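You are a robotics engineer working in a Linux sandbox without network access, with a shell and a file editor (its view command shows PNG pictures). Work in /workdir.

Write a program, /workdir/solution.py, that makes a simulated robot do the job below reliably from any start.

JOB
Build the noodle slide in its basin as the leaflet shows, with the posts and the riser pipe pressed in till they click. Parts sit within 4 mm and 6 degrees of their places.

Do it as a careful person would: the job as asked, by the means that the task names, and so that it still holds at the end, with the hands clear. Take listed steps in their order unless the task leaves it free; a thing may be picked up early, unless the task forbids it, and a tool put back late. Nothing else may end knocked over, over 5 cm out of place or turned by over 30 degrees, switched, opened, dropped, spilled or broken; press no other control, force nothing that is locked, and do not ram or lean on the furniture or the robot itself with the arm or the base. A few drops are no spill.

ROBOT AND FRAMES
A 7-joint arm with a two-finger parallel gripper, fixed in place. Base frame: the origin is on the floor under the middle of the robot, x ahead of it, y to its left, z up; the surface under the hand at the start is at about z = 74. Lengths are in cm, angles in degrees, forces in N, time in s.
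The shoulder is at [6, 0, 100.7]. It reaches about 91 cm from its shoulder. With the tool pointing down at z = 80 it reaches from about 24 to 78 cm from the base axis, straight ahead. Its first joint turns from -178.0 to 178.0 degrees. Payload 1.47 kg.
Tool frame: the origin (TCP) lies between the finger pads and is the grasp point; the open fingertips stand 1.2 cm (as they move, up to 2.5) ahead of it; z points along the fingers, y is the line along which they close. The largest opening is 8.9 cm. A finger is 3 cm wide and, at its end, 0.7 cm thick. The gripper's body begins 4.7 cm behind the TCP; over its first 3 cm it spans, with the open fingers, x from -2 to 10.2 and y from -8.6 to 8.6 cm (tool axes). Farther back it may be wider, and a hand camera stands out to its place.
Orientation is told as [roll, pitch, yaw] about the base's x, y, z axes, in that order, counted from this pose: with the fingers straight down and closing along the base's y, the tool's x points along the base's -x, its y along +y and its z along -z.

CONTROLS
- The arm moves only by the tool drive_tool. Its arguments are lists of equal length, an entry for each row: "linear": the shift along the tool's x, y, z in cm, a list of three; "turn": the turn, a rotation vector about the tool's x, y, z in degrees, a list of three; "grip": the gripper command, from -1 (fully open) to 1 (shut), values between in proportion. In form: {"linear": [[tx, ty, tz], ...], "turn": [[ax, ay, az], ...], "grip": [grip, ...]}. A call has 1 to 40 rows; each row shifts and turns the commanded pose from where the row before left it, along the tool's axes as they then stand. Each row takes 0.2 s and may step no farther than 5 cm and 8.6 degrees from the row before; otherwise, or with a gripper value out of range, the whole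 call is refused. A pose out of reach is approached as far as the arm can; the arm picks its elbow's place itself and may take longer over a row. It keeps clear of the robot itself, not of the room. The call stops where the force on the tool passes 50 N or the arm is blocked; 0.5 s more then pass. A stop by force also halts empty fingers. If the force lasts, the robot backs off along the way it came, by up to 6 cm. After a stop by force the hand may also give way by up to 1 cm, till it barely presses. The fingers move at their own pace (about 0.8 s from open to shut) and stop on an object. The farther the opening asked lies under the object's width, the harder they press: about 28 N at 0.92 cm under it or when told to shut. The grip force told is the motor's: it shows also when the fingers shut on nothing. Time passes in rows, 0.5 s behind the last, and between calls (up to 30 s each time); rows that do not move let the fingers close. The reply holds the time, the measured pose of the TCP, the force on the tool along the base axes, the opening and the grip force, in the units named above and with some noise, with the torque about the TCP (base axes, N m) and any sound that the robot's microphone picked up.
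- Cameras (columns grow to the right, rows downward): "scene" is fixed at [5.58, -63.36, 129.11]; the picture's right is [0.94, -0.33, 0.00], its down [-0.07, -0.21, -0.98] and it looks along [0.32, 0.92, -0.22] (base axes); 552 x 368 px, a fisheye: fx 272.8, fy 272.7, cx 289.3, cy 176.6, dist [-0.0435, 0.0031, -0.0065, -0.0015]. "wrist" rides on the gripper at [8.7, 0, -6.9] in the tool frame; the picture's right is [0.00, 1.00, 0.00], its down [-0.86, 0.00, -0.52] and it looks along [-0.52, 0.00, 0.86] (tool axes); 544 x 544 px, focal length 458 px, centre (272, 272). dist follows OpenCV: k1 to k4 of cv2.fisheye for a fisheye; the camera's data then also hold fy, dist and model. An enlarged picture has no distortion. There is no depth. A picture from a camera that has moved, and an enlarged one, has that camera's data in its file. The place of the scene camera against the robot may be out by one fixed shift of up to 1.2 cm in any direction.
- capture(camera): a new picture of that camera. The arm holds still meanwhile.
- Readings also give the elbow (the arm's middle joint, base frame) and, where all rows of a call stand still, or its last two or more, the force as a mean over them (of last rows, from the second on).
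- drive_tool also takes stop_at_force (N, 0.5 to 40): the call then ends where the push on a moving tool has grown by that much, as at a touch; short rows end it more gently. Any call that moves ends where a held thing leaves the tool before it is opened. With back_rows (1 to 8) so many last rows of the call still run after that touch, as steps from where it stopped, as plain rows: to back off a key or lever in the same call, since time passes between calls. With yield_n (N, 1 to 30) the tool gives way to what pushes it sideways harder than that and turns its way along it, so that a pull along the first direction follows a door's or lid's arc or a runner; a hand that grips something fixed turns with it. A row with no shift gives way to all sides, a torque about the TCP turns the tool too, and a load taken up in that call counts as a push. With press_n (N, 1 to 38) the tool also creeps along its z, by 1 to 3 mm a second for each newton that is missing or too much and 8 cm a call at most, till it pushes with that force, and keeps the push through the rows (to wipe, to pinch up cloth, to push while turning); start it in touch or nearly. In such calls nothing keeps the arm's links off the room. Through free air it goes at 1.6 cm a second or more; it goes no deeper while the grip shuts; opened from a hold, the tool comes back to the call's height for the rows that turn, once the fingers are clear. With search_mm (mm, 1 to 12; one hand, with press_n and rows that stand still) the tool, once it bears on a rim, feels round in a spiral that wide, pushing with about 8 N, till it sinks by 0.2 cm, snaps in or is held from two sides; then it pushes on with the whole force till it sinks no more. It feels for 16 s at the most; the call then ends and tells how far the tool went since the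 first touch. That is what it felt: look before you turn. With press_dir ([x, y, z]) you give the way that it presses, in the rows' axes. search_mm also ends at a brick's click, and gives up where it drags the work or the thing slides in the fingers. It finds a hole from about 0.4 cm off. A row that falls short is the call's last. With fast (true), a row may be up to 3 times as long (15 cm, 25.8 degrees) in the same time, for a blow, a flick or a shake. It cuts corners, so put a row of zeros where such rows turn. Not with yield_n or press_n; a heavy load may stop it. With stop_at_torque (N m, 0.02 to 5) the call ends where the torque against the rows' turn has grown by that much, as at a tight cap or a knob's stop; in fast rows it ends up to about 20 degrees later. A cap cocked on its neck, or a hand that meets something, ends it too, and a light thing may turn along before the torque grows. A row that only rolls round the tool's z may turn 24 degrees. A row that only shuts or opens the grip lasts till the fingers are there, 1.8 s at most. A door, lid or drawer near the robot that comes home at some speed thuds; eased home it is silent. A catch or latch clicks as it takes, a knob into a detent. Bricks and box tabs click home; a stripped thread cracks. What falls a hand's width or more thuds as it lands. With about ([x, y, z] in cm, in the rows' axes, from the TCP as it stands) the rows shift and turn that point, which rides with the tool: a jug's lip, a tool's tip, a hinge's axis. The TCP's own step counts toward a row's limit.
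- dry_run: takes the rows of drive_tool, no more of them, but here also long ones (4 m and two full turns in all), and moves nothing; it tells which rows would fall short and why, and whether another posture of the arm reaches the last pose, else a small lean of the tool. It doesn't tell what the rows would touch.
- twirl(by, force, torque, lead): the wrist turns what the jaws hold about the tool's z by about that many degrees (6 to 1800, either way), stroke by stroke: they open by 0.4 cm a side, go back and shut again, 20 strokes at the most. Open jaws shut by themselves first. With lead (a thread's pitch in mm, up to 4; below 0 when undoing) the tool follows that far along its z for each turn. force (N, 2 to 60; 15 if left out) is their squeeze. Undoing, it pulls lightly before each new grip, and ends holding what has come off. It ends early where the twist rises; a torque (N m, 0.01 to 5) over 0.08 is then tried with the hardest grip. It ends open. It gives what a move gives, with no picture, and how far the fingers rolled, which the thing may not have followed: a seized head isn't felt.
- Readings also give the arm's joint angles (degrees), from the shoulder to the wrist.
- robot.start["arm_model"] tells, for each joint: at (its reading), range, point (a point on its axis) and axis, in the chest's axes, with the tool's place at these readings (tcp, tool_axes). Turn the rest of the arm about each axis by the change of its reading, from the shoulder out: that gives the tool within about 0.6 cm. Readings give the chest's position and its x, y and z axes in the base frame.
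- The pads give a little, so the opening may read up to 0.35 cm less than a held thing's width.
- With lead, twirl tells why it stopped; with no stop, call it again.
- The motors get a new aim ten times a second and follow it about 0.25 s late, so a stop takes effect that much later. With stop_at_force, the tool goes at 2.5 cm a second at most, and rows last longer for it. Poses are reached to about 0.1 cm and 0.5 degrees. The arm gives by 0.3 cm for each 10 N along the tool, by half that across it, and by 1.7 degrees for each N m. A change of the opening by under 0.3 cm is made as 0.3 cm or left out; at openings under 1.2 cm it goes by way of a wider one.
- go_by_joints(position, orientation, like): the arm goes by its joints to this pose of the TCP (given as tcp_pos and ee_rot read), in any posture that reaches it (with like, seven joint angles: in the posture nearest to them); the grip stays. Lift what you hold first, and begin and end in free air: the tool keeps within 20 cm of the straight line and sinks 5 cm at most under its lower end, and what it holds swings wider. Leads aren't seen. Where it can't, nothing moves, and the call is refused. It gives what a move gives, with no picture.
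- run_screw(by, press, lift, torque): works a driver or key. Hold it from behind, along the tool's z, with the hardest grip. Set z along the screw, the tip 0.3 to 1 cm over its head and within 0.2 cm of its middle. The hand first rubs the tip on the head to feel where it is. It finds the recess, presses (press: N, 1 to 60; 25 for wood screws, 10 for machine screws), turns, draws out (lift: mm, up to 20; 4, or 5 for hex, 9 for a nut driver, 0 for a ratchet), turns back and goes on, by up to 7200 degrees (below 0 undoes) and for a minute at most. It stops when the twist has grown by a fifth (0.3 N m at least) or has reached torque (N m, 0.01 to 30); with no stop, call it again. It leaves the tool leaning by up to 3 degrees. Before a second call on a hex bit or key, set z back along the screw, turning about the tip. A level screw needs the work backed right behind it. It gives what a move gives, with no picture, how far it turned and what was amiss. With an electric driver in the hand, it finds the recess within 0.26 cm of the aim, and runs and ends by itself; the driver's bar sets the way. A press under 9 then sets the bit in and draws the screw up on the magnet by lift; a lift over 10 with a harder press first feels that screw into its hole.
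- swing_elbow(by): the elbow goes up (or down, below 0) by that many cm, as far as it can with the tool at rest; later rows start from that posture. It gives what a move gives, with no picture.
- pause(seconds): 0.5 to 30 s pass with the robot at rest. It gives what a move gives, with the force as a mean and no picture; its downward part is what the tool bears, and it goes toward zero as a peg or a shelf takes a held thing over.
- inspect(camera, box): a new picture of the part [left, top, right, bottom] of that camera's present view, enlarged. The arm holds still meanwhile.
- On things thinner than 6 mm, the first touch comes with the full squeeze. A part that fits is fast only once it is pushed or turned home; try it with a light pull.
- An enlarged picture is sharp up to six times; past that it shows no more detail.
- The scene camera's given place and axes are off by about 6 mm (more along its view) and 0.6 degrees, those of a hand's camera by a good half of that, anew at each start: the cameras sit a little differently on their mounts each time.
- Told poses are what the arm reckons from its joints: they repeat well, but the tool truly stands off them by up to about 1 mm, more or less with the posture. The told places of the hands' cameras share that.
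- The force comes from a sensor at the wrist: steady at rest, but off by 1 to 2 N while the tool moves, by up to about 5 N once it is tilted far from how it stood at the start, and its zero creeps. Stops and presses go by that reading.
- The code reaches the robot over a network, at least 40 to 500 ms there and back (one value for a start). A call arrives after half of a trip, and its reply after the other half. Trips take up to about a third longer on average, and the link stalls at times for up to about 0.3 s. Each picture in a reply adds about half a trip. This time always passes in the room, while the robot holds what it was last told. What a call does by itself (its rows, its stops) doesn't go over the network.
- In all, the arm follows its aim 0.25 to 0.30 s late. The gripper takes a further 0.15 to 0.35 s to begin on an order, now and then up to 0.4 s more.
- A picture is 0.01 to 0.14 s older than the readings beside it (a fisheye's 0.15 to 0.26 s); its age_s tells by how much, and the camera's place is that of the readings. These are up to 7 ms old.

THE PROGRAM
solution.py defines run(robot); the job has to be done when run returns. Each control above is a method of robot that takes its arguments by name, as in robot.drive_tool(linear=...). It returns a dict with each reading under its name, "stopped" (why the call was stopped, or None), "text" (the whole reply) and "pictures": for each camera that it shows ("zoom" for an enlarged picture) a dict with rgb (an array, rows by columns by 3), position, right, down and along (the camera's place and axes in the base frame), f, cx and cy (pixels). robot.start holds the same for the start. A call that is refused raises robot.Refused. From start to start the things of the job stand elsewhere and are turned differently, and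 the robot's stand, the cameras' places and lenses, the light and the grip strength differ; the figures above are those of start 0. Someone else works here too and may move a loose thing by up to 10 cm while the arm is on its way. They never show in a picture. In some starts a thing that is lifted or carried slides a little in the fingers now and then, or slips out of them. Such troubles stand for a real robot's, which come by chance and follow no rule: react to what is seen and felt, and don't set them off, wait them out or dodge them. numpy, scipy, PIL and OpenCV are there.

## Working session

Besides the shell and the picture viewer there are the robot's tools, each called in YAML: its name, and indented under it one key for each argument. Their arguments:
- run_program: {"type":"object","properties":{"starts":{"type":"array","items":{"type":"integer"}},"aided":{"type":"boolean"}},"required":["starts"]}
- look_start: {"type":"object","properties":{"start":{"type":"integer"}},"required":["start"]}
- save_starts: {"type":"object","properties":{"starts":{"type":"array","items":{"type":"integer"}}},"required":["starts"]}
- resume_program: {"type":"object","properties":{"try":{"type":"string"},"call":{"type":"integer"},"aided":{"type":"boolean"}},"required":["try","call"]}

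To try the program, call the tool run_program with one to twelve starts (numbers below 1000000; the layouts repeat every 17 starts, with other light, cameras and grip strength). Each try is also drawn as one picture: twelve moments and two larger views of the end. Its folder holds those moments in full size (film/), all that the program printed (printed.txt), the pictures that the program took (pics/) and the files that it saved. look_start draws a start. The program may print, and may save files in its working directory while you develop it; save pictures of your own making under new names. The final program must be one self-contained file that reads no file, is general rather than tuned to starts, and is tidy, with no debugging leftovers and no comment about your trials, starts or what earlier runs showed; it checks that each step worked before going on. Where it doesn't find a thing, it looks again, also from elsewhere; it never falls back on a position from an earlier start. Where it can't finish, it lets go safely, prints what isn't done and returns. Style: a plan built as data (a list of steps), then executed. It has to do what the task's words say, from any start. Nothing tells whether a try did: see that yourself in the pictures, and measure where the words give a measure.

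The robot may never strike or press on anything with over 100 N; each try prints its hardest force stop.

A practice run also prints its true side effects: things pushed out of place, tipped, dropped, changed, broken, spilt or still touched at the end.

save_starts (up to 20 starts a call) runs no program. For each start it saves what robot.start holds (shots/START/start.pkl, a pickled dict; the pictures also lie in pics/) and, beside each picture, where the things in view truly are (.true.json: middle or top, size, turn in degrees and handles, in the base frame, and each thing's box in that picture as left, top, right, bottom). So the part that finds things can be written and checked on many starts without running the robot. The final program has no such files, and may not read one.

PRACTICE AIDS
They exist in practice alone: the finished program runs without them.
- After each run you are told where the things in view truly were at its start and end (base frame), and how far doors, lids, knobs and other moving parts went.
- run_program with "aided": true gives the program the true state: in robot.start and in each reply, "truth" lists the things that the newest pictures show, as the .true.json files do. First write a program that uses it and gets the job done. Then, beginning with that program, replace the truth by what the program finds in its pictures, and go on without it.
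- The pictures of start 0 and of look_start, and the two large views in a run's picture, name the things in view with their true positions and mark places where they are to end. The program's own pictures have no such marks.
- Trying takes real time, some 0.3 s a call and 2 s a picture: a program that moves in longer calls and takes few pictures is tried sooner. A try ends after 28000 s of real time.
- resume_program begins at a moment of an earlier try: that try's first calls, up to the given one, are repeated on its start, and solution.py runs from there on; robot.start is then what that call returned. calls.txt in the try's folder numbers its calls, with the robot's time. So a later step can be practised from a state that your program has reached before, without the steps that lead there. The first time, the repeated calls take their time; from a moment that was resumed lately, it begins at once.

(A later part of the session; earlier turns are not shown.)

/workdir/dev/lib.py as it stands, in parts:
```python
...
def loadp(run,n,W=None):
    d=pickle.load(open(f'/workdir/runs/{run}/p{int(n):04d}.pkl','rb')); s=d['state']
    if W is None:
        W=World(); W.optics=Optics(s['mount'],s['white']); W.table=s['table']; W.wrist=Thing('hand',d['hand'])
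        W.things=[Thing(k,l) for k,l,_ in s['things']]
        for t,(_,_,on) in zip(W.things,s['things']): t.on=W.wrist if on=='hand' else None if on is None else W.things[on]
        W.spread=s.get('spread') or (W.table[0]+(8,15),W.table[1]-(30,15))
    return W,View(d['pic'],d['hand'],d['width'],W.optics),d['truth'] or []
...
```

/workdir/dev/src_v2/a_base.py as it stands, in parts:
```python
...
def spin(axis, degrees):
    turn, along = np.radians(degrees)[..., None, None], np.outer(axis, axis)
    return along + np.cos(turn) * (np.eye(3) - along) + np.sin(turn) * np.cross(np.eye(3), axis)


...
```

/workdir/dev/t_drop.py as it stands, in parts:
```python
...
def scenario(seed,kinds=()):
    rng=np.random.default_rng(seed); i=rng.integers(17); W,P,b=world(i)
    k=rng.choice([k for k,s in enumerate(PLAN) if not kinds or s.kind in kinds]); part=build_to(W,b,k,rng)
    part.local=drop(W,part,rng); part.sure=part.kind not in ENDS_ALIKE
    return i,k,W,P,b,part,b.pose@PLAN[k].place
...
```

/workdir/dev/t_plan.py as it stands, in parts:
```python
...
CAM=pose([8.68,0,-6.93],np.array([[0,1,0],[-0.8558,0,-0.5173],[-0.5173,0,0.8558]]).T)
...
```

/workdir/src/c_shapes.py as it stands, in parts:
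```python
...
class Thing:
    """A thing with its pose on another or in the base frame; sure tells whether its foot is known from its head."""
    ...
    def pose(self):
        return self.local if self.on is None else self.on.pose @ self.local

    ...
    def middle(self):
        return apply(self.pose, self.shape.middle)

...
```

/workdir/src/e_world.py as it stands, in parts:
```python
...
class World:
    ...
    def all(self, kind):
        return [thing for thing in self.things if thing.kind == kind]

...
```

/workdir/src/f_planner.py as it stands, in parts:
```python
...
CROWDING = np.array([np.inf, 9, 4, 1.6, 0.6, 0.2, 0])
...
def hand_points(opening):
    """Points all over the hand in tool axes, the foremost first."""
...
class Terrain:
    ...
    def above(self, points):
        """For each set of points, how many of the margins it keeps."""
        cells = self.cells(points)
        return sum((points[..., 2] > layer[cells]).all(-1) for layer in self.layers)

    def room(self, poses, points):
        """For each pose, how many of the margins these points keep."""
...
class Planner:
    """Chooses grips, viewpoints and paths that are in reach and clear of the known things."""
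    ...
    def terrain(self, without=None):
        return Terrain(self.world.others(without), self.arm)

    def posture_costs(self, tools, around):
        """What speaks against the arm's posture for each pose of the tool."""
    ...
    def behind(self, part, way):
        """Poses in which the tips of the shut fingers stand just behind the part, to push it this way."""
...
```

```bash
cd /workdir && cat src/a_base.py src/e_world.py src/g_hand.py src/i_plan.py src/j_run.py; cat dev/t_nudge.py dev/x_drop.py
```

```text
"""Builds the noodle slide: finds the parts with the wrist camera and fits them in the leaflet's order.

Lengths are in cm, angles in degrees, forces in N. A pose is a 4 x 4 matrix.
"""
import re
from collections import Counter
from dataclasses import dataclass, field
from functools import lru_cache
from itertools import cycle, product

import cv2
import numpy as np
from scipy.optimize import least_squares
from scipy.spatial import cKDTree
from scipy.spatial.transform import Rotation

TABLE = 74.0
X, Y, Z = np.eye(3)
inv, norm = np.linalg.inv, np.linalg.norm


# ---------------------------------------------------------------- poses

def spin(axis, degrees):
    turn, along = np.radians(degrees)[..., None, None], np.outer(axis, axis)
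    return along + np.cos(turn) * (np.eye(3) - along) + np.sin(turn) * np.cross(np.eye(3), axis)


def pose(place=(0, 0, 0), turn=np.eye(3)):
    T = np.eye(4)
    T[:3, :3], T[:3, 3] = turn, place
    return T


def shift(x=0.0, y=0.0, z=0.0):
    return pose((x, y, z))


def about(axis, degrees):
    return pose(turn=spin(axis, degrees))


def twist(six):
    return pose(six[:3], Rotation.from_rotvec(six[3:], degrees=True).as_matrix())


def untwist(T):
    return np.r_[T[:3, 3], Rotation.from_matrix(T[:3, :3]).as_rotvec(degrees=True)]


def apply(T, points):
    return points @ T[:3, :3].T + T[:3, 3]


def apart(A, B):
    """The distance and the angle between two poses."""
    six = untwist(inv(A) @ B)
    return norm(six[:3]), norm(six[3:])


def angle(a, b):
    return np.degrees(np.arctan2(norm(np.cross(a, b)), np.dot(a, b)))


def heading(vector):
    return np.degrees(np.arctan2(vector[..., 1], vector[..., 0]))


def wrap(degrees):
    return (degrees + 180) % 360 - 180


# ---------------------------------------------------------------- what is known of the table

COUNTS = {"basin": 1, "leaflet": 1, "rack": 1, "long chute": 2, "short chute": 1, "strainer": 1, "pump": 1,
          "spout": 1, "dish": 3, "screen": 1, "riser": 1, "tall post": 2, "medium post": 2, "short post": 2}
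BELIEVABLE, CONVINCING = 0.38, 0.52


class World:
    """The things found so far, and the means to find the rest in pictures."""

    def __init__(self):
        self.things, self.lost, self.optics = [], [], Optics()
        self.table = np.array([MAP_CORNER, MAP_CORNER + PIXEL * np.array(MAP_SIZE)])
        self.spread = None

    def all(self, kind):
        return [thing for thing in self.things if thing.kind == kind]

    def one(self, kind):
        return next(iter(self.all(kind)), None)

    def others(self, thing):
        return [other for other in self.things if other is not thing]

    def missing(self):
        return [kind for kind, count in COUNTS.items() if len(self.all(kind)) < count]

    def forget(self, thing):
        """Drops a thing that is gone, with what stood on it, and notes where to look for it."""
        self.things = [other for other in self.others(thing) if other.on is not thing]
        self.lost.append(thing.middle)

    def balance_white(self, views):
        """Takes white from the basin or, before that is found, from the lightest pixels."""
        basin = self.one("basin")
        if basin:
            spots = [(view, view.skin(basin, view.triangles(self.others(basin)))[0]) for view in views]
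            rgb = np.concatenate([view.rgb[pixels[:, 1], pixels[:, 0]] for view, pixels in spots])
        else:
            rgb = np.concatenate([view.rgb[::4, ::4].reshape(-1, 3) for view in views])
            rgb = rgb[rgb.min(1) >= np.percentile(rgb.min(1), 94)]
        self.optics.white = tuple(np.median(hues(rgb[rgb.max(1) <= max(245, np.median(rgb.max(1)))]), 0))

    def measure_table(self, views):
        """Finds the table's near, right and left edges, where its wood ends."""
        wood = np.any([table_map(view, []) == WOOD for view in views], 0)
        wood = cv2.morphologyEx(wood.astype(np.uint8), cv2.MORPH_OPEN, np.ones((5, 5))) > 0
        near = np.median(wood[:, wood.sum(0) > 40].argmax(0))
        across = wood[int(near) + 10:int(near) + 100]
        right, left = np.median(across.argmax(1)), MAP_SIZE[1] - np.median(across[:, ::-1].argmax(1))
        self.table = MAP_CORNER + PIXEL * np.array([(near, right), (MAP_SIZE[0], left)])

    def over_table(self, point, margin=0.0):
        return (point[:2] > self.table[0] + margin).all() and (point[:2] < self.table[1] - margin).all()

    def note_spread(self):
        """Notes the box in which the things stand: there the table is certain."""
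        middles = [thing.middle[:2] for thing in self.things]
        self.spread = np.min(middles, 0), np.max(middles, 0)

    def calibrate(self, views):
        """Finds how the camera sits on its mount from views of the basin from several sides."""
        basin, sightings = self.one("basin"), []
        points = basin.shape.points[:60]
        for view in views:
            alone = fit(basin, [view], [], ANY_POSE, (1.2, 0.6, 0.3))
            pixels = view.project(apply(alone.pose, points))
            sightings.append((view, view.within(pixels), pixels))

        def placed(x):
            return basin.local @ twist([x[6], x[7], 0, 0, 0, x[8]])

        def misses(x):
            self.optics.mount = x[:6].copy()
            return np.concatenate([(view.project(apply(placed(x), points)) - pixels)[seen].ravel()
                                   for view, seen, pixels in sightings] + [2 * x[:6]])

        best = least_squares(misses, np.zeros(9), loss="soft_l1").x
        self.optics.mount, basin.local = best[:6], placed(best)
        basin.local = fit(basin, views, [], calibrate=True).local
        return evidence(basin, views, [])

    def overlaps(self, thing):
        """Whether the thing would be in the place of a known one."""
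        near = [other.cloud for other in self.things if other.kind not in ("basin", "rack")
                and norm(other.middle - thing.middle) < other.shape.radius + thing.shape.radius]
        return bool(near) and (cKDTree(np.concatenate(near)).query(thing.cloud)[0] < 0.5).mean() > 0.4

    def best_match(self, found, views, freedom=ON_TABLE):
        """The guess that fits these views best, with its evidence."""
        starts, most = [], 16 if freedom is ANY_POSE else 3
        for _, thing in sorted(found, key=lambda guess: -guess[0]):
            rivals = [start for start in starts if norm(start.middle - thing.middle) < 2]
            if (len(starts) < most + 4 and len(rivals) < most and self.over_table(thing.middle)
                    and not any(same_pose(thing, rival, 2, 25) for rival in rivals)):
                starts.append(thing)
        fits = [fit(thing, views, self.things, freedom, (4, 2, 0.7) if thing.kind == "leaflet" else (1.2, 0.5))
                for thing in starts]
        rated = [(thing, evidence(thing, views, self.things)) for thing in fits if not self.overlaps(thing)]
        return max((pair for pair in rated if pair[1].seen > 0.35),
                   key=lambda pair: pair[1].score * min(1, 0.5 + 0.6 * pair[1].seen), default=(None, Evidence()))

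    def find_in_rack(self, views):
        rack = self.one("rack")
        for kind in RODS:
            while kind in self.missing():
                free = [Thing(kind, shift(*slot, FLOOR), rack) for slot in RACK_SLOTS]
                free = [rod for rod in free if all(norm((rod.middle - thing.middle)[:2]) > 2
                                                   for thing in self.things if thing.on is rack)]
                fits = [fit(rod, views, self.things, (0.1, 0.1, 0, 2, 2, 0), (0.3,), rod.pose) for rod in free]
                rated = [(evidence(rod, views, self.things), rod) for rod in fits]
                rated = [(proof.score, rod) for proof, rod in rated if proof.seen > 0.3 and proof.colour > 0.72]
                score, rod = max(rated, key=lambda pair: pair[0], default=(0, None))
                if score < BELIEVABLE:
                    break
                self.things.append(Thing(kind, inv(rack.pose) @ rod.pose, rack))

    def matches(self, kind, views):
        """The best fitting new thing of this kind: upright on the table, lying on it, and in any pose."""
        maps = [table_map(view, self.things) for view in views]
        turns = rest_turns(kind)
        for some in (turns,) if kind in RODS + FIXTURES else (turns[:1], turns[1:]):
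            yield self.best_match([guess for view, flat in zip(views, maps)
                                   for guess in guesses_on_table(kind, view, flat, some)], views)
        if kind not in FIXTURES and len(views) > 1:
            thing, _ = self.best_match(guesses_anywhere(kind, views, self.things, self.table), views, ANY_POSE)
            if thing:
                yield self.best_match([(1, thing), (0, Thing(kind, thing.end_for_end))], views, ANY_POSE)

    def find(self, views, kinds, enough=CONVINCING):
        """Adds what these views show of the missing things; a match with enough of a score is not tried further."""
        for kind in kinds:
            if kind in RODS and self.one("rack"):
                self.find_in_rack(views)
            while kind in self.missing():
                best, score = None, BELIEVABLE
                for thing, proof in self.matches(kind, views):
                    log("match", kind, thing and thing.middle, thing and thing.tilt, proof, truth=thing)
                    if proof.score > score:
                        best, score = thing, proof.score + 0.03
                    if score > enough:
                        break
                if best is None:
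                    break
                best.sure = kind not in ENDS_ALIKE
                self.things.append(best)

    def refit(self, thing, views, freedom, search=(0.6,), frame=None, start=None):
        """A copy of the thing as the views show it, with its evidence; it jumps only for a clearly better fit."""
        others, guess = self.others(thing), thing if start is None else Thing(thing.kind, start)
        near, far = (fit(guess, views, others, freedom, widths, frame) for widths in ((), search))
        rated = [(moved, evidence(moved, views, others)) for moved in (near, far)]
        return rated[int(rated[1][1].score > rated[0][1].score + 0.04)]

    def update(self, thing, views):
        """Moves a thing to where the views show it, or forgets it if it is gone; tells whether it was seen."""
        freedom = (0.5, 0.5, 0.15 * (thing.kind in CHUTES), 0, 0, 4 * (thing.kind not in ROUND or thing.tilt > 4))
        if thing.tilt > 4 and len(views) > 1:
            freedom = (0.5, 0.5, 0.3, 5, 5, 5)
        moved, proof = self.refit(thing, views, freedom, (1.2, 0.5))
        if freedom[3] and thing.kind not in ENDS_ALIKE:
            rival = self.refit(thing, views, freedom, (1.2, 0.5), start=moved.end_for_end)
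            moved, proof = rival if rival[1].score > proof.score else (moved, proof)
        log("update", thing.kind, moved.middle - thing.middle, proof, truth=moved)
        if proof.seen > 0.35 and proof.score > BELIEVABLE:
            gap = moved.cloud[:, 2].min() - TABLE
            thing.move_to(shift(z=-gap * (gap < 0.25 and thing.kind not in FIXTURES)) @ moved.pose)
            return True
        if thing.kind == "basin":
            self.relocate(thing, views)
        elif proof.seen > 0.5 and proof.score < 0.25:
            self.forget(thing)
        return False

    def relocate(self, holder, views):
        """Looks all over these views for a thing that has been moved together with what it holds."""
        known, before = self.things, holder.pose
        self.things = [thing for thing in self.others(holder) if thing.on is not holder]
        moved, _ = next(self.matches(holder.kind, views))
        self.things = known
        places = [before] + ([moved.pose, moved.pose @ about(Z, 180)] if moved else [])
        scores = []
        for place in places:
            holder.move_to(place)
            scores.append(evidence(holder, views, self.others(holder)).score)
        holder.move_to(places[np.argmax(scores)])

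    def review(self, views, things):
        """Updates those of the things that the views do not show as expected."""
        for thing in things:
            if thing in self.things:
                proof = evidence(thing, views, self.others(thing))
                if proof.seen > 0.4 and proof.score < CONVINCING:
                    self.update(thing, views)


# ---------------------------------------------------------------- moving the hand

class Trouble(Exception):
    """Something did not go as planned."""


class Hand:
    """The robot's controls in terms of poses."""
    FLIP, WIDEST = np.diag([-1.0, 1, -1]), 8.89

    def __init__(self, robot):
        self.robot, self.reading, self.grip, self.clicks = robot, robot.start, -1.0, 0

    @property
    def pose(self):
        turn = Rotation.from_euler("xyz", self.reading["ee_rot"], degrees=True).as_matrix()
        return pose(self.reading["tcp_pos"], turn @ self.FLIP)

    @property
    def opening(self):
        return self.reading["gripper_width"]

    @property
    def empty(self):
        return self.opening < 0.15

    @property
    def joints(self):
        return np.array(self.reading["joint angles"])

    def call(self, control, **arguments):
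        """Runs a control and listens for clicks; tells whether it ran to its end."""
        try:
            self.reading = getattr(self.robot, control)(**arguments)
        except self.robot.Refused:
            return False
        self.clicks += bool(re.search(r"heard:.*(snap|click)", self.reading["text"]))
        if "left the tool" in (self.reading["stopped"] or ""):
            raise Trouble("it slipped out of the fingers")
        return not self.reading["stopped"]

    def drive(self, rows, **options):
        return all(self.call("drive_tool", linear=some[:, :3].tolist(), turn=some[:, 3:].tolist(),
                             grip=[self.grip] * len(some), **options)
                   for some in np.split(np.array(rows), range(40, len(rows), 40)))

    def follow(self, poses, pace=4.6, **options):
        """Leads the tool through these poses, by at most this many cm a row; tells whether it came to their end."""
        here, rows = self.pose, []
        for there in poses:
            distance, degrees = apart(here, there)
            count = int(max(distance / pace, degrees / 8.3)) + 1
            step = untwist(inv(here) @ there) / count
            for _ in range(count):
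                rows.append(step)
                step = np.r_[step[:3] @ twist(step)[:3, :3], step[3:]]
            here = there
        return self.drive(rows, **options)

    def move(self, poses, pace=4.6, **options):
        """Follows poses that should be free of any touch."""
        if not self.follow(poses, pace, **options) or apart(self.pose, poses[-1])[0] > 1:
            raise Trouble("the hand was held up on its way")

    def settle(self, goal):
        for _ in range(2):
            distance, degrees = apart(self.pose, goal)
            if distance > 0.04 or degrees > 0.25:
                self.follow([goal], 1)

    def press(self, force, **options):
        """Pushes straight down."""
        self.drive(np.zeros((8, 6)), press_n=force, press_dir=(-self.pose[2, :3]).tolist(), **options)

    def open_to(self, width):
        self.grip = float(np.clip(1 - 2 * width / self.WIDEST, -1, 1))
        if abs(self.opening - width) > 0.15:
            self.drive(np.zeros((1, 6)))

    def repose(self, goal, joints):
        """Goes to a pose by the joints, into the given posture; tells whether the robot found a way there."""
        orientation = Rotation.from_matrix(goal[:3, :3] @ self.FLIP).as_euler("xyz", degrees=True)
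        before = self.reading
        arrived = self.call("go_by_joints", position=goal[:3, 3].tolist(), orientation=orientation.tolist(),
                            like=joints.tolist())
        if not arrived and self.reading is not before:
            raise Trouble("the arm was held up on its way")
        return arrived

    def picture(self, optics):
        return View(self.robot.capture(camera="wrist")["pictures"]["wrist"], self.pose, self.opening, optics)


# ---------------------------------------------------------------- the plan

@dataclass(eq=False)
class Step:
    """One part to fit: its number in the leaflet, its pose in the basin's axes, and how deep it sinks into its seat.

    support names the part that it stands on, where that has play.
    """
    number: int
    kind: str
    place: np.ndarray
    depth: float
    clicks: bool = False
    support: str = None


def chute_place(posts, yaw):
    middle = np.mean(POST_SOCKETS[posts], 0)
    return shift(*middle, FLOOR + SHAPES[posts + " post"].high[2] - CHUTE_SEAT) @ about(Z, yaw)


CHUTE_SEAT, RISER_SEAT, SPOUT_SEAT = 1.2, 1.65, 1.8
RISER_FOOT = FLOOR + SHAPES["pump"].high[2] - RISER_SEAT
SPOUT_FOOT = RISER_FOOT + SHAPES["riser"].high[2] - SPOUT_SEAT

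PLAN = [
    Step(2, "strainer", shift(*STRAINER_RING, FLOOR), 0.6),
    Step(2, "screen", shift(*PUMP_RING, FLOOR), 0.9),
    Step(3, "pump", shift(*PUMP_RING, FLOOR), 3.6),
    *[Step(4, "dish", shift(*at, 3.6), 0.6) for at in DISH_HOLDERS],
    *[Step(5, "short post", shift(*at, FLOOR), 2.4, clicks=True) for at in POST_SOCKETS["short"]],
    *[Step(6, "medium post", shift(*at, FLOOR), 2.4, clicks=True) for at in POST_SOCKETS["medium"]],
    Step(7, "riser", shift(*PUMP_RING, RISER_FOOT), RISER_SEAT, clicks=True, support="pump"),
    *[Step(7, "tall post", shift(*at, FLOOR), 2.4, clicks=True) for at in POST_SOCKETS["tall"]],
    Step(8, "long chute", chute_place("short", 180), CHUTE_SEAT),
    Step(9, "short chute", chute_place("medium", -90), CHUTE_SEAT),
    Step(10, "long chute", chute_place("tall", 0), CHUTE_SEAT),
    Step(11, "spout", shift(*PUMP_RING, SPOUT_FOOT), SPOUT_SEAT, support="riser"),
]


def run(robot):
    builder = Builder(robot)
    try:
        builder.find_everything()
        builder.follow(PLAN)
    except Trouble as trouble:
        print(f"Stopping: {trouble}.")
        builder.recover()
    undone = [f"step {step.number} ({step.kind})" for step in PLAN if step not in builder.done]
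    print("Not done: " + ", ".join(undone) if undone else "The noodle slide is built.")
exec(open('/workdir/dev/t_drop.py').read()); 
_l=open('/workdir/dev/lib.py').read(); exec(_l[_l.index('def log'):])
def show(P,part):
    t0=time.time(); tool,move=P.nudge(part); print(part.kind,None if tool is None else ((move-tool)[:3,3].round(1),(tool[:3,3]-part.middle).round(1),round(lean(tool)),tool[2,1].round(2)),round(time.time()-t0,1))
for r,n in (('023_start5',213),('023_start13',214)):
    W,v,T=loadp(r,n); P=Planner(arm,W,CAM); part=[t for t in W.all('medium post') if t.tilt>30][0]; part.sure=False; show(P,part)
for seed in (104,117,128):
    i,k,W,P,b,part,goal=scenario(seed); show(P,part)

# ---- stress test: the fingers open on purpose soon after a lift
_travel, _take = Builder.travel, Builder.take
DROP = dict(rng=None, now=False, seen=[])
def take(self, part, way):
    _take(self, part, way)
    DROP['rng'] = DROP['rng'] or np.random.default_rng(int(abs(self.hand.robot.start['pictures']['wrist']['rgb'].sum())))
    key = len(self.done)
    DROP['now'] = key not in DROP['seen'] and DROP['rng'].random() < CHANCE.get(part.kind, 0)
    DROP['seen'].append(key)
def travel(self, goal, all_the_way=False):
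    if self.held and DROP['now']:
        DROP['now'] = False; hand = self.hand; far = DROP['rng'].uniform(0, 20)
        points = np.r_[hand_points(round(hand.opening, 1)), apply(self.held.local, self.held.shape.cloud)]
        clear = self.planner.overhead(hand.pose, points, self.planner.terrain(self.held))[0]
        up = min(far, clear[2, 3] - hand.pose[2, 3]); hand.follow([shift(z=up) @ hand.pose])
        way = (goal - hand.pose)[:3, 3] * [1, 1, 0]; way *= min((far - up) / 2, 7) / norm(way)
        log('DROP', self.held.kind, up + 3.5, norm(way))
        hand.open_to(hand.opening + 0.5) if norm(way) < 1 else None
        hand.grip = 1 - 2 * min(hand.opening + 1.0, 8.8) / 8.89
        try: hand.follow([pose(way + 1e-3) @ hand.pose], 2); hand.call('pause', seconds=1); hand.open_to(0)
        except Trouble: pass
        raise Trouble('dropped on purpose')
    _travel(self, goal, all_the_way)
Builder.take, Builder.travel = take, travel
_follow = Builder.follow
def follow(self, plan):
    self.world_skip = []
    for k, step in enumerate(plan):
        if step.kind not in CHANCE: continue
        for attempt in range(8):
            try: self.advance(step)
            except Trouble as trouble:
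                log("TROUBLE", str(trouble), self.hand.reading["text"]); self.recover()
            if step in self.done: break
        else:
            log('GAVE UP', step.kind); print('GAVE UP', step.kind)
            if step.kind in self.world.missing(): COUNTS[step.kind] -= 1
            if step.kind == 'pump' or step.kind == 'screen': CHANCE.pop('riser', 0)
Builder.follow = follow
```

```bash
cd /workdir && cat > /tmp/tn.py <<'EOF'
exec(open('/workdir/dev/t_drop.py').read()); 
_l=open('/workdir/dev/lib.py').read(); exec(_l[_l.index('def log'):])
def show(P,part):
    self=P; around=P.terrain(part); print('==',part.kind,part.middle.round(1),round(part.tilt),'bearing',round(part.bearing))
    for yaw in range(0,360,30):
        way=spin(Z,part.bearing+yaw)[:,0]
        tools=P.behind(part,way)
        if not len(tools): print(yaw,'no tools'); continue
        out=[];costs=0
        for far in range(0,15,2):
            there, moved = pose(far * way) @ tools, Thing(part.kind, pose(max(far - 1, 0) * way) @ part.pose)
            r=around.room(there,hand_points(0)); pc=P.posture_costs(there,around)
            costs=np.maximum(costs,CROWDING[r]+3*pc)
            rub=(around.above((moved.cloud + 0.4 * Z)[:, None]) == 0).mean()
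            out.append(f'{(r>0).sum()}/{np.isfinite(pc).sum()}/{np.isfinite(costs).sum()}/{rub:.2f}')
        print(yaw,len(tools),' '.join(out))
for r,n in (('023_start5',213),('023_start13',214)):
    W,v,T=loadp(r,n); P=Planner(arm,W,CAM); part=[t for t in W.all('medium post') if t.tilt>30][0]; part.sure=False; show(P,part)
for seed in (104,117,128):
    i,k,W,P,b,part,goal=scenario(seed); show(P,part)
EOF
python /tmp/tn.py
```

```text
== medium post [ 57.4 -15.1  74.9] 90 bearing 173
0 80 15/44/8/0.03 11/48/5/0.03 3/54/0/0.08 0/54/0/0.14 0/58/0/0.18 0/64/0/0.24 0/67/0/0.27 0/66/0/0.28
30 30 0/23/0/0.03 0/23/0/0.00 0/23/0/0.05 0/25/0/0.10 1/25/0/0.06 10/25/0/0.01 18/24/0/0.00 24/24/0/0.00
60 82 0/61/0/0.03 0/64/0/0.00 4/64/0/0.19 28/62/0/0.20 14/66/0/0.23 0/66/0/0.16 30/67/0/0.13 47/67/0/0.10
90 100 4/75/4/0.03 0/74/0/0.01 25/70/0/0.29 20/70/0/0.36 0/71/0/0.37 0/70/0/0.43 0/70/0/0.40 0/72/0/0.40
120 60 0/46/0/0.03 0/46/0/0.00 8/46/0/0.31 13/43/0/0.43 0/44/0/0.46 0/44/0/0.38 0/44/0/0.40 0/39/0/0.24
150 26 0/20/0/0.03 0/20/0/0.00 0/20/0/0.09 1/21/0/0.26 3/21/0/0.28 0/21/0/0.27 0/21/0/0.16 0/18/0/0.05
180 68 0/58/0/0.03 0/60/0/0.02 0/59/0/0.00 0/57/0/0.00 0/54/0/0.00 2/54/0/0.00 10/51/0/0.00 13/44/0/0.00
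210 22 7/18/5/0.03 4/18/2/0.20 0/18/0/0.23 0/18/0/0.25 0/17/0/0.23 0/17/0/0.38 0/16/0/0.51 1/16/0/0.66
240 74 25/55/20/0.03 15/53/10/0.21 0/57/0/0.35 0/58/0/0.25 0/58/0/0.24 0/58/0/0.25 0/57/0/0.27 4/55/0/0.34
270 82 17/61/12/0.03 17/61/6/0.21 0/63/0/0.33 1/64/0/0.35 2/64/0/0.46 0/65/0/0.38 4/67/0/0.30 6/64/0/0.36
300 80 6/58/5/0.03 23/59/2/0.21 0/61/0/0.45 0/61/0/0.33 0/61/0/0.48 0/62/0/0.52 0/62/0/0.42 1/62/0/0.54
330 28 0/19/0/0.03 3/17/0/0.24 4/17/0/0.37 0/18/0/0.40 0/18/0/0.33 0/18/0/0.34 0/18/0/0.37 0/18/0/0.40
== medium post [ 51.9 -16.4  75.7] 90 bearing 73
0 77 0/63/0/0.03 2/62/0/0.04 0/63/0/0.03 2/62/0/0.02 3/62/0/0.03 0/60/0/0.02 2/62/0/0.07 5/62/0/0.10
30 48 0/30/0/0.03 0/33/0/0.12 0/34/0/0.14 0/34/0/0.22 0/34/0/0.12 0/32/0/0.05 0/30/0/0.06 7/30/0/0.06
60 76 0/55/0/0.03 0/60/0/0.13 0/60/0/0.25 0/60/0/0.12 4/60/0/0.00 34/61/0/0.00 47/61/0/0.00 46/61/0/0.11
90 100 0/72/0/0.03 0/78/0/0.15 0/79/0/0.31 0/79/0/0.07 16/78/0/0.00 59/77/0/0.00 62/71/0/0.00 75/72/0/0.00
120 86 0/63/0/0.03 0/68/0/0.13 1/68/0/0.22 0/69/0/0.10 0/69/0/0.00 18/67/0/0.00 57/67/0/0.00 62/66/0/0.00
150 20 0/14/0/0.03 0/16/0/0.09 0/16/0/0.13 0/16/0/0.18 0/14/0/0.07 0/14/0/0.06 0/14/0/0.00 12/18/0/0.00
180 80 5/65/4/0.03 2/64/1/0.05 2/64/0/0.05 3/64/0/0.04 0/64/0/0.04 0/65/0/0.03 2/65/0/0.03 0/63/0/0.00
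210 20 0/17/0/0.03 0/17/0/0.15 0/17/0/0.36 0/17/0/0.45 0/18/0/0.29 0/18/0/0.05 0/18/0/0.00 0/18/0/0.00
240 90 0/74/0/0.03 0/74/0/0.22 0/74/0/0.60 0/73/0/0.16 0/66/0/0.00 11/66/0/0.00 27/70/0/0.00 38/73/0/0.00
270 96 0/81/0/0.03 0/80/0/0.22 0/79/0/0.45 0/75/0/0.03 5/79/0/0.00 21/73/0/0.00 33/69/0/0.00 58/65/0/0.00
300 100 0/81/0/0.03 0/80/0/0.18 1/80/0/0.47 0/79/0/0.18 0/75/0/0.00 6/73/0/0.00 22/74/0/0.00 41/72/0/0.00
330 42 0/32/0/0.03 0/32/0/0.10 0/32/0/0.33 1/32/0/0.47 0/32/0/0.31 0/31/0/0.24 0/32/0/0.11 0/32/0/0.00
== short chute [68.6 58.9 76.1] 77 bearing -173
0 77 62/0/0/0.00 62/0/0/0.00 61/0/0/0.00 59/0/0/0.01 57/0/0/0.01 61/0/0/0.03 63/2/0/0.05 64/1/0/0.08
30 98 92/0/0/0.00 87/0/0/0.01 85/0/0/0.06 80/0/0/0.17 79/0/0/0.32 74/0/0/0.41 5/3/0/0.46 0/11/0/0.49
60 47 43/0/0/0.00 43/0/0/0.01 42/0/0/0.10 36/0/0/0.21 28/1/0/0.27 25/0/0/0.14 16/0/0/0.03 2/0/0/0.13
90 97 84/0/0/0.00 76/2/0/0.01 66/0/0/0.08 59/5/0/0.10 54/5/0/0.09 30/3/0/0.00 14/0/0/0.13 2/0/0/0.63
120 31 27/0/0/0.00 29/1/0/0.01 23/1/0/0.02 24/0/0/0.02 20/0/0/0.00 21/0/0/0.00 14/0/0/0.00 10/0/0/0.08
150 86 75/9/5/0.00 76/9/4/0.00 72/10/4/0.00 70/4/1/0.00 63/2/0/0.00 60/0/0/0.00 56/0/0/0.00 58/0/0/0.00
180 67 50/6/4/0.00 53/4/2/0.00 52/3/1/0.00 55/3/1/0.00 54/2/0/0.00 49/2/0/0.00 46/0/0/0.00 49/0/0/0.00
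210 41 0/4/0/0.00 0/4/0/0.00 12/0/0/0.00 16/0/0/0.00 21/0/0/0.00 24/0/0/0.00 20/0/0/0.00 28/0/0/0.00
240 29 4/1/0/0.00 4/3/0/0.00 6/3/0/0.00 8/0/0/0.00 13/0/0/0.00 18/0/0/0.00 24/0/0/0.00 24/0/0/0.00
270 35 7/0/0/0.00 10/2/0/0.00 11/1/0/0.00 16/2/0/0.00 24/0/0/0.00 25/0/0/0.00 27/0/0/0.00 30/0/0/0.00
300 35 6/0/0/0.00 10/0/0/0.00 10/0/0/0.00 14/1/0/0.00 13/2/0/0.00 16/2/0/0.00 21/0/0/0.00 25/0/0/0.00
330 2 0/0/0/0.00 0/0/0/0.00 0/0/0/0.00 0/0/0/0.00 0/0/0/0.00 0/0/0/0.00 0/2/0/0.00 0/2/0/0.00
== short chute [71.2 57.2 76.1] 77 bearing 174
0 75 69/0/0/0.00 69/0/0/0.00 69/0/0/0.00 71/0/0/0.00 71/0/0/0.00 71/0/0/0.00 71/0/0/0.00 73/0/0/0.00
30 96 92/0/0/0.00 92/0/0/0.00 92/0/0/0.00 92/0/0/0.00 92/1/0/0.00 92/2/0/0.00 96/2/0/0.00 96/12/0/0.00
60 49 47/0/0/0.00 49/0/0/0.00 49/0/0/0.00 49/0/0/0.00 47/0/0/0.00 46/3/0/0.00 44/1/0/0.00 44/5/0/0.00
90 97 95/0/0/0.00 93/0/0/0.00 93/0/0/0.00 93/0/0/0.00 92/0/0/0.00 88/6/0/0.00 85/8/0/0.00 78/10/0/0.00
120 24 24/0/0/0.00 24/0/0/0.00 24/0/0/0.00 24/0/0/0.00 24/0/0/0.00 24/0/0/0.00 23/0/0/0.00 21/0/0/0.00
150 90 90/4/4/0.00 90/4/4/0.00 90/4/4/0.00 90/0/0/0.00 88/0/0/0.00 86/0/0/0.00 86/0/0/0.00 85/0/0/0.00
180 67 67/9/9/0.00 67/0/0/0.00 67/0/0/0.00 67/0/0/0.00 65/0/0/0.00 65/0/0/0.00 65/0/0/0.00 65/0/0/0.00
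210 47 43/12/10/0.00 43/3/3/0.00 42/5/3/0.00 42/5/3/0.00 42/0/0/0.00 42/0/0/0.00 42/0/0/0.00 42/0/0/0.00
240 30 26/5/5/0.00 28/5/3/0.00 28/0/0/0.00 25/0/0/0.00 25/0/0/0.00 25/0/0/0.00 26/0/0/0.00 30/0/0/0.00
270 37 34/0/0/0.00 34/0/0/0.00 34/0/0/0.00 34/0/0/0.00 34/0/0/0.00 37/0/0/0.00 37/0/0/0.00 37/0/0/0.00
300 34 27/0/0/0.00 29/0/0/0.00 29/0/0/0.00 29/0/0/0.00 29/0/0/0.00 32/0/0/0.00 34/0/0/0.00 34/0/0/0.00
330 2 1/0/0/0.00 1/0/0/0.00 2/0/0/0.00 2/0/0/0.00 2/0/0/0.00 2/0/0/0.00 2/2/0/0.00 2/2/0/0.00
== tall post [59.1 -1.2 75. ] 90 bearing -176
0 78 0/48/0/0.00 4/50/0/0.00 36/52/0/0.00 30/50/0/0.00 33/55/0/0.00 29/57/0/0.00 26/61/0/0.00 28/64/0/0.00
30 30 4/23/2/0.00 0/23/0/0.01 8/23/0/0.15 18/24/0/0.23 0/25/0/0.29 0/25/0/0.30 0/25/0/0.27 0/24/0/0.24
60 62 0/42/0/0.00 5/42/0/0.04 31/42/0/0.22 2/41/0/0.28 0/46/0/0.29 0/49/0/0.32 0/49/0/0.29 0/49/0/0.32
90 96 0/72/0/0.00 22/72/0/0.07 36/72/0/0.21 30/71/0/0.22 32/67/0/0.25 7/68/0/0.23 5/68/0/0.24 2/67/0/0.33
120 62 0/50/0/0.00 12/51/0/0.05 34/49/0/0.15 30/47/0/0.15 26/47/0/0.10 29/46/0/0.11 25/50/0/0.10 25/47/0/0.04
150 26 0/20/0/0.00 3/20/0/0.02 6/20/0/0.16 14/20/0/0.10 16/22/0/0.02 13/22/0/0.00 12/21/0/0.00 11/19/0/0.00
180 80 46/67/37/0.00 42/67/34/0.00 38/67/27/0.10 31/68/22/0.23 29/67/18/0.35 33/67/15/0.47 28/63/10/0.60 29/60/7/0.72
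210 28 0/23/0/0.00 0/23/0/0.00 10/23/0/0.07 8/23/0/0.26 0/22/0/0.40 2/22/0/0.45 8/22/0/0.49 3/20/0/0.58
240 86 0/63/0/0.00 21/61/0/0.00 16/64/0/0.14 0/64/0/0.31 0/65/0/0.25 0/63/0/0.32 0/61/0/0.39 0/57/0/0.32
270 102 36/75/24/0.00 39/77/17/0.00 26/77/10/0.17 0/79/0/0.30 0/83/0/0.24 3/77/0/0.35 0/77/0/0.31 0/77/0/0.30
300 90 35/59/25/0.00 35/63/20/0.00 26/66/9/0.14 0/67/0/0.35 0/69/0/0.30 2/69/0/0.33 0/69/0/0.48 1/67/0/0.41
330 38 18/32/16/0.00 20/32/15/0.00 16/30/9/0.00 10/30/6/0.12 8/30/3/0.22 0/30/0/0.34 0/30/0/0.37 0/30/0/0.36
```

```bash
cd /workdir && cat src/c_shapes.py; cat dev/t_drop.py
```

```text
# ---------------------------------------------------------------- shapes of the things

WOOD, GREEN, PALE, BLUE, RED, TAN, GREY, DARK, UNSEEN = range(9)


def lathe(profile, x=0.0, y=0.0, arc=360):
    """A grid of points: a profile of (radius, height) turned about an upright axis."""
    radius, height = np.array(profile, float).T
    turn = np.radians(np.arange(0, arc + 1, 11.25))
    return np.stack([x + np.outer(radius, np.cos(turn)), y + np.outer(radius, np.sin(turn)),
                     np.outer(height, np.ones(len(turn)))], -1)


def rounded(profile, half_x, half_y, x=0.0, steps=4):
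    """A grid of points: a profile of (offset, height) led round a rectangle; offset -1 is the middle."""
    offset, height = np.array(profile, float).T
    corner = np.r_[np.repeat(np.arange(4), steps + 1), 0]
    turn = np.radians(90 * corner + np.r_[np.tile(np.linspace(0, 90, steps + 1), 4), 0])
    ring = (offset >= 0)[:, None]
    return np.stack([x + ring * (np.outer(offset, np.cos(turn)) + half_x * np.array([1, -1, -1, 1])[corner]),
                     ring * (np.outer(offset, np.sin(turn)) + half_y * np.array([1, 1, -1, -1])[corner]),
                     np.outer(height, np.ones(len(turn)))], -1)


def block(half_x, half_y, low, high, x=0.0):
    return rounded([(-1, low), (0, low), (0, high), (-1, high)], half_x, half_y, x, 1)


def socket(outer, mouth, bore, top, x, y, floor=0.8):
    return lathe([(outer, 0.8), (outer, top), (mouth, top), (bore, top - 0.16), (bore, floor), (0, floor)], x, y)


class Shape:
    """A mesh made of coloured grids, with its edges and an even cloud of points on its faces."""

    def __init__(self, pieces, spacing=0.22):
        self.corners = np.concatenate([grid.reshape(-1, 3) for grid, _ in pieces])
        faces, colours, first = [], [], 0
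        for grid, colour in pieces:
            index = first + np.arange(grid.size // 3).reshape(grid.shape[:2])
            a, b, c, d = (part.ravel() for part in (index[:-1, :-1], index[:-1, 1:], index[1:, 1:], index[1:, :-1]))
            faces += [np.c_[a, b, c], np.c_[a, c, d]]
            colours += 2 * [np.repeat(np.broadcast_to(colour, len(grid) - 1), grid.shape[1] - 1)]
            first += index.size
        _, kept, same = np.unique(self.corners.round(4) + 0.0, axis=0, return_index=True, return_inverse=True)
        faces = kept[same.ravel()][np.concatenate(faces)]
        a, b, c = self.corners[faces].transpose(1, 0, 2)
        normals = np.cross(b - a, c - a)
        area = norm(normals, axis=1) / 2
        real = area > 1e-7
        self.faces, self.colours, area = faces[real], np.concatenate(colours)[real], area[real]
        self.normals = normals[real] / (2 * area[:, None])

        sides = np.sort(self.faces[:, [0, 1, 1, 2, 2, 0]].reshape(-1, 2), 1)
        self.edges, one = np.unique(sides, axis=0, return_index=True)
        other = len(sides) - 1 - np.unique(sides[::-1], axis=0, return_index=True)[1]
        self.beside = np.c_[one, other] // 3
        self.sharp = np.einsum("ij,ij->i", *self.normals[self.beside.T]) < 0.8

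        random = np.random.default_rng(0)
        face = random.choice(len(area), int(6 * area.sum() / spacing ** 2), p=area / area.sum())
        points = np.einsum("ij,ijk->ik", random.dirichlet([1, 1, 1], len(face)), self.corners[self.faces[face]])
        even = np.sort(np.unique(np.floor(points / spacing), axis=0, return_index=True)[1])
        self.points, self.point_faces = points[even], face[even]
        hull = np.r_[self.corners, self.points]
        self.cloud = hull[np.unique(np.floor(hull / 0.5), axis=0, return_index=True)[1]]
        self.low, self.high = self.corners.min(0), self.corners.max(0)
        self.middle = (self.low + self.high) / 2
        self.radius = norm(self.corners - self.middle, axis=1).max()

    def resting(self, turn):
        """The pose of the shape, so turned, with its middle over the origin and its lowest point at zero."""
        return shift(*-apply(turn, self.middle)[:2], -apply(turn, self.corners)[:, 2].min()) @ turn


def rod_shape(radius, length, colour):
    return Shape([(lathe([(0, 0), (0.8 * radius, 0), (radius, 0.2 * radius), (radius, length - 0.2 * radius),
                          (0.8 * radius, length), (0, length)]), colour)])


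def chute_shape(half, feet, rim):
    """A sloping half pipe on two sockets, closed at its high end (-x)."""
    outer, inner, back = 2.4, 2.1, 0.32 - half
    pipe = lathe([(0, -half), (outer, -half), (outer, half), (inner, half), (inner, back), (0, back)], arc=180)
    cut = np.array([[(-half, 0, 0), (back, 0, 0)], [(-half, outer, 0), (back, inner, 0)],
                    [(half, outer, 0), (half, inner, 0)]])
    slope = shift(z=rim) @ about(Y, 4)
    pieces = [(pipe[..., [2, 0, 1]] * [1, -1, -1], [PALE, GREEN, PALE, PALE, PALE]),
              (cut, PALE), (cut[:, ::-1] * [1, -1, 1], PALE)]
    return Shape([(apply(slope, grid), colour) for grid, colour in pieces]
                 + [(lathe([(0, 0), (1.43, 0), (1.43, rim - 2.25 - 0.07 * x), (0, rim - 2.25 - 0.07 * x)], x), GREEN)
                    for x in (-feet, feet)])


POST_SOCKETS = {"short": [(-2.2, -7), (8.8, -7)], "medium": [(11.8, 5.5), (11.8, -1.3)], "tall": [(-5.8, 7), (5.2, 7)]}
DISH_HOLDERS = [(-4, 0), (1.2, 0), (6.4, 0)]
PUMP_RING, STRAINER_RING = (-13.5, 7), (-11.2, -6.2)
RACK_SLOTS = [(x, 2.55) for x in (-7.5, -2.5, 2.5, 7.5)] + [(x, -2.6) for x in (-5, 0, 5)]
FLOOR = 0.8

SHAPES = {
    "basin": Shape(
        [(rounded([(1.6, 0.1), (1.6, 4.25), (1.26, 4.25), (1.26, FLOOR), (-1, FLOOR)], 16.4, 10.4), GREY),
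         (socket(3.21, 3.0, 2.85, 1.7, *PUMP_RING), GREY), (socket(3.71, 3.5, 3.35, 1.4, *STRAINER_RING), GREY)]
        + [(socket(1.45, 1.17, 1.02, 3.2, *at), GREY) for pair in POST_SOCKETS.values() for at in pair]
        + [(socket(2.26, 2.02, 1.87, 4.2, *at, floor=3.6), GREY) for at in DISH_HOLDERS], 0.3),
    "leaflet": Shape([(apply(shift(z=1) @ about(Y, 30), block(0.15, 21, 0, 29.7, 0.15)), GREY),
                      (block(9.8, 20, 0, 0.3, 10.2), GREY)], 0.45),
    "rack": Shape([(block(9.6, 4.75, 0, FLOOR), GREY)]
                  + [(socket(1.5, 1.25, 1.12, 2.7, *at), GREY) for at in RACK_SLOTS]),
    "strainer": Shape([(lathe([(0, 0), (3.22, 0), (3.22, 1.05), (4.5, 2.9), (4.5, 4.4), (4.2, 4.4), (4.2, 2.95),
                               (2.9, 1.1), (2.9, 0.3), (0, 0.3)]), TAN)]),
    "screen": Shape([(lathe([(2.45, 0), (2.77, 0), (2.77, 3.6), (2.45, 3.6), (2.45, 0)]),
                      [GREY, DARK, GREY, DARK])]),
    "pump": Shape([(lathe([(0, 0), (2.2, 0), (2.37, 0.17), (2.37, 5.18), (2.1, 5.45), (1.25, 5.45), (1.25, 7.3),
                           (0.98, 7.3), (0.82, 7.14), (0.82, 5.5), (0, 5.5)]), BLUE)]),
    "dish": Shape([(lathe([(0, 0), (1.75, 0), (1.75, 0.65), (2.25, 1.4), (2.25, 3.2), (1.95, 3.2), (1.95, 1.4),
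                           (1.45, 0.65), (1.45, 0.3), (0, 0.3)]), 5 * [RED] + 4 * [DARK])]),
    "short post": rod_shape(1.0, 5.5, GREEN),
    "medium post": rod_shape(1.0, 10.5, GREEN),
    "tall post": rod_shape(1.0, 15.0, GREEN),
    "riser": rod_shape(0.8, 16.8, GREY),
    "long chute": chute_shape(11.27, 5.5, 4.69),
    "short chute": chute_shape(8.0, 3.4, 4.55),
    "spout": Shape([(lathe([(0, 0), (1.3, 0), (1.3, 3.4), (1.1, 3.6), (0, 3.6)]), BLUE),
                    (lathe([(0, 0), (0.62, 0), (0.7, 2.4), (0, 2.4)], 4.23), BLUE),
                    (rounded([(-1, 2.1), (0.1, 2.1), (0.25, 2.25), (0.25, 3.2), (0.1, 3.35), (-1, 3.35)],
                             2.23, 0.55, 2.48, 2), BLUE)]),
}

RODS = ("riser", "tall post", "medium post", "short post")
CHUTES = ("long chute", "short chute")
FIXTURES = ("basin", "leaflet", "rack")
ROUND = RODS + ("strainer", "screen", "pump", "dish")
ENDS_ALIKE = RODS + ("screen",)
TILTS = {"strainer": (0, 66, 88, 180), "dish": (0, 70, 90, 180), "spout": (0, 90, -90, 180),
         **dict.fromkeys(ENDS_ALIKE + ("pump",), (0, 90)), **dict.fromkeys(CHUTES, (0, 77, -77, 180)),
         **dict.fromkeys(FIXTURES, (0,))}


def rest_turns(kind):
    """The ways a thing can lie on the table, the upright one first."""
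    return [about(Y if kind in ROUND else X, tilt) for tilt in TILTS[kind]]


def hand_boxes(opening):
    """Boxes (x, y, z from; x, y, z to) round the half of the hand with y > 0, in tool axes; the finger first."""
    pad, tip = opening / 2, fingertip(opening)
    return np.array([(-1.6, pad, tip - 4.15, 1.6, pad + 0.72, tip),
                     (-0.8, pad, tip - 4.2, 0.8, pad + 1.42, tip - 0.8),
                     (-1.4, pad, tip - 5.4, 1.4, pad + 1.8, tip - 4.0),
                     (-1.2, 0, -10, 1.2, pad + 3.4, tip - 4.7),
                     (-1.2, 0, -10, 1.2, 0.75 * pad + 6.1, tip - 5.9),
                     (-2.8, -1, -16, 3.4, 5.7, -4.3),
                     (-4.3, -1, -30, 4.3, 5.7, -7),
                     (-6.3, -1, -12.8, 0, 2.2, -7.8),
                     (7, -1, -11, 11.6, 2.6, -6.2),
                     (0, -1, -13.8, 9.5, 2, -8.7)])


def fingertip(opening):
    """How far the fingertips stand ahead of the TCP."""
    return np.sqrt(5.5 ** 2 - (opening / 2 - 0.9) ** 2) - 2.98


@dataclass(eq=False)
class Thing:
    """A thing with its pose on another or in the base frame; sure tells whether its foot is known from its head."""
    kind: str
    local: np.ndarray
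    on: object = None
    sure: bool = True

    @property
    def shape(self):
        return SHAPES[self.kind]

    @property
    def pose(self):
        return self.local if self.on is None else self.on.pose @ self.local

    @property
    def middle(self):
        return apply(self.pose, self.shape.middle)

    @property
    def tilt(self):
        return angle(self.pose[:3, 2], Z)

    @property
    def bearing(self):
        """The heading of its length, as it lies."""
        return heading(self.pose[:3, 2 if self.kind in ROUND else 0])

    @property
    def cloud(self):
        return apply(self.pose, self.shape.cloud)

    @property
    def end_for_end(self):
        """The pose with the ends swapped, in which the thing looks much the same."""
        if self.kind in CHUTES:
            pipe = shift(z=self.shape.high[2] - 0.07 * self.shape.high[0]) @ about(Y, 4)
            return self.pose @ pipe @ about(Z, 180) @ inv(pipe)
        return self.pose @ shift(z=self.shape.high[2]) @ about(Y, 180)

    def move_to(self, place):
        self.local = place if self.on is None else inv(self.on.pose) @ place
# t_drop.py seed count [kinds] : plans for parts dropped on the table near where they were
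__name__='x'; exec(open('/workdir/dev/t_plan.py').read())
def build_to(W,b,k,rng):
    for s in PLAN[:k]:
        parts=[p for p in W.all(s.kind) if p.on is not b]; part=parts[rng.integers(len(parts))]; part.local,part.on=s.place,b
    parts=[p for p in W.all(PLAN[k].kind) if p.on is not b]; return parts[rng.integers(len(parts))]
def drop(W,part,rng,sd=5):
    tree=cKDTree(np.concatenate([o.cloud for o in W.others(part)])); ter=Terrain(W.others(part),arm,(0,))
    while True:
        turns=rest_turns(part.kind)[part.kind in RODS:]; k=rng.integers(len(turns))
        yaw=heading(part.pose[:3,0])+rng.normal()*15 if part.kind in CHUTES else rng.random()*360
        T=shift(*(part.middle[:2]+rng.normal(size=2)*sd),TABLE)@about(Z,yaw)@part.shape.resting(turns[k]); d=about(Z,rng.random()*360)[:3,0]*0.1
        for _ in range(100):
            c=apply(T,part.shape.cloud)
            if (ter.layers[0][ter.cells(c)]<np.maximum(c[:,2],TABLE+0.5)).all(): break
            T=pose(d)@T
        else: continue
        if W.over_table(apply(T,part.shape.middle),2): return T
def scenario(seed,kinds=()):
    rng=np.random.default_rng(seed); i=rng.integers(17); W,P,b=world(i)
    k=rng.choice([k for k,s in enumerate(PLAN) if not kinds or s.kind in kinds]); part=build_to(W,b,k,rng)
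    part.local=drop(W,part,rng); part.sure=part.kind not in ENDS_ALIKE
    return i,k,W,P,b,part,b.pose@PLAN[k].place
def trip(P,part,goal):
    out=[]
    for k in range(6):
        t0=time.time(); way=P.transfer(part,goal)
        if not np.isfinite(way.cost): return out+[f'FAIL {part.middle.round()} take {costs_of(P.takings(part,P.terrain(part))).min():.0f} blockers {[o.kind for o in P.blockers(part,goal,[t for t in P.world.things if t.on is None and t.kind not in FIXTURES])]}']
        st=P.stances(part.kind,way.place,[way.grip],P.terrain(part))[0]; flags=''
        v=next((v for v in (P.viewpoint(part.middle,22+1.1*part.shape.radius+f,way.stance.tool) for f in (0,6,14)) if v is not None),None)
        ter=P.terrain(); pts=hand_points(round(way.stance.opening,1))
        if v is None: flags+=' NOVIEW'
        elif P.route(P.overhead(v,pts,ter)[1],P.overhead(way.stance.tool@shift(z=-way.stance.slide),pts,ter)[1],pts,ter) is None: flags+=' NOROUTE1'
        pts=np.r_[hand_points(way.grip.width),apply(inv(way.grip.tool),part.shape.cloud)]; ter=P.terrain(part)
        if P.route(P.overhead(shift(z=3.5)@way.stance.tool,pts,ter)[1],P.overhead(st.tool,pts,ter)[1],pts,ter) is None: flags+=' NOROUTE2'
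        out.append(f'{way.cost:.0f} w{way.grip.width:.1f} take {way.stance.cost:.0f}/{lean(way.stance.tool):.0f}{"s" if way.stance.slide else ""} put {st.cost:.0f}/{lean(st.tool):.0f}{"s" if st.slide else ""}'+flags+(f' stage{angle(way.place[:3,2],Z):.0f}' if way.place is not goal else '')+f' {time.time()-t0:.0f}s')
        part.local=way.place
        if way.place is goal: return out
        part.sure=True
    return out+['LOOP']
if sys.argv[0].endswith('t_drop.py'):
  seeds=range(int(sys.argv[1]),int(sys.argv[1])+int(sys.argv[2])) if ',' not in sys.argv[1] else map(int,sys.argv[1].strip(',').split(','))
  for seed in seeds:
    i,k,W,P,b,part,goal=scenario(seed,[a.replace('_',' ') for a in sys.argv[3:]])
    print(seed,'w',i,part.kind,round(part.tilt),' > '.join(trip(P,part,goal)),flush=True)
```

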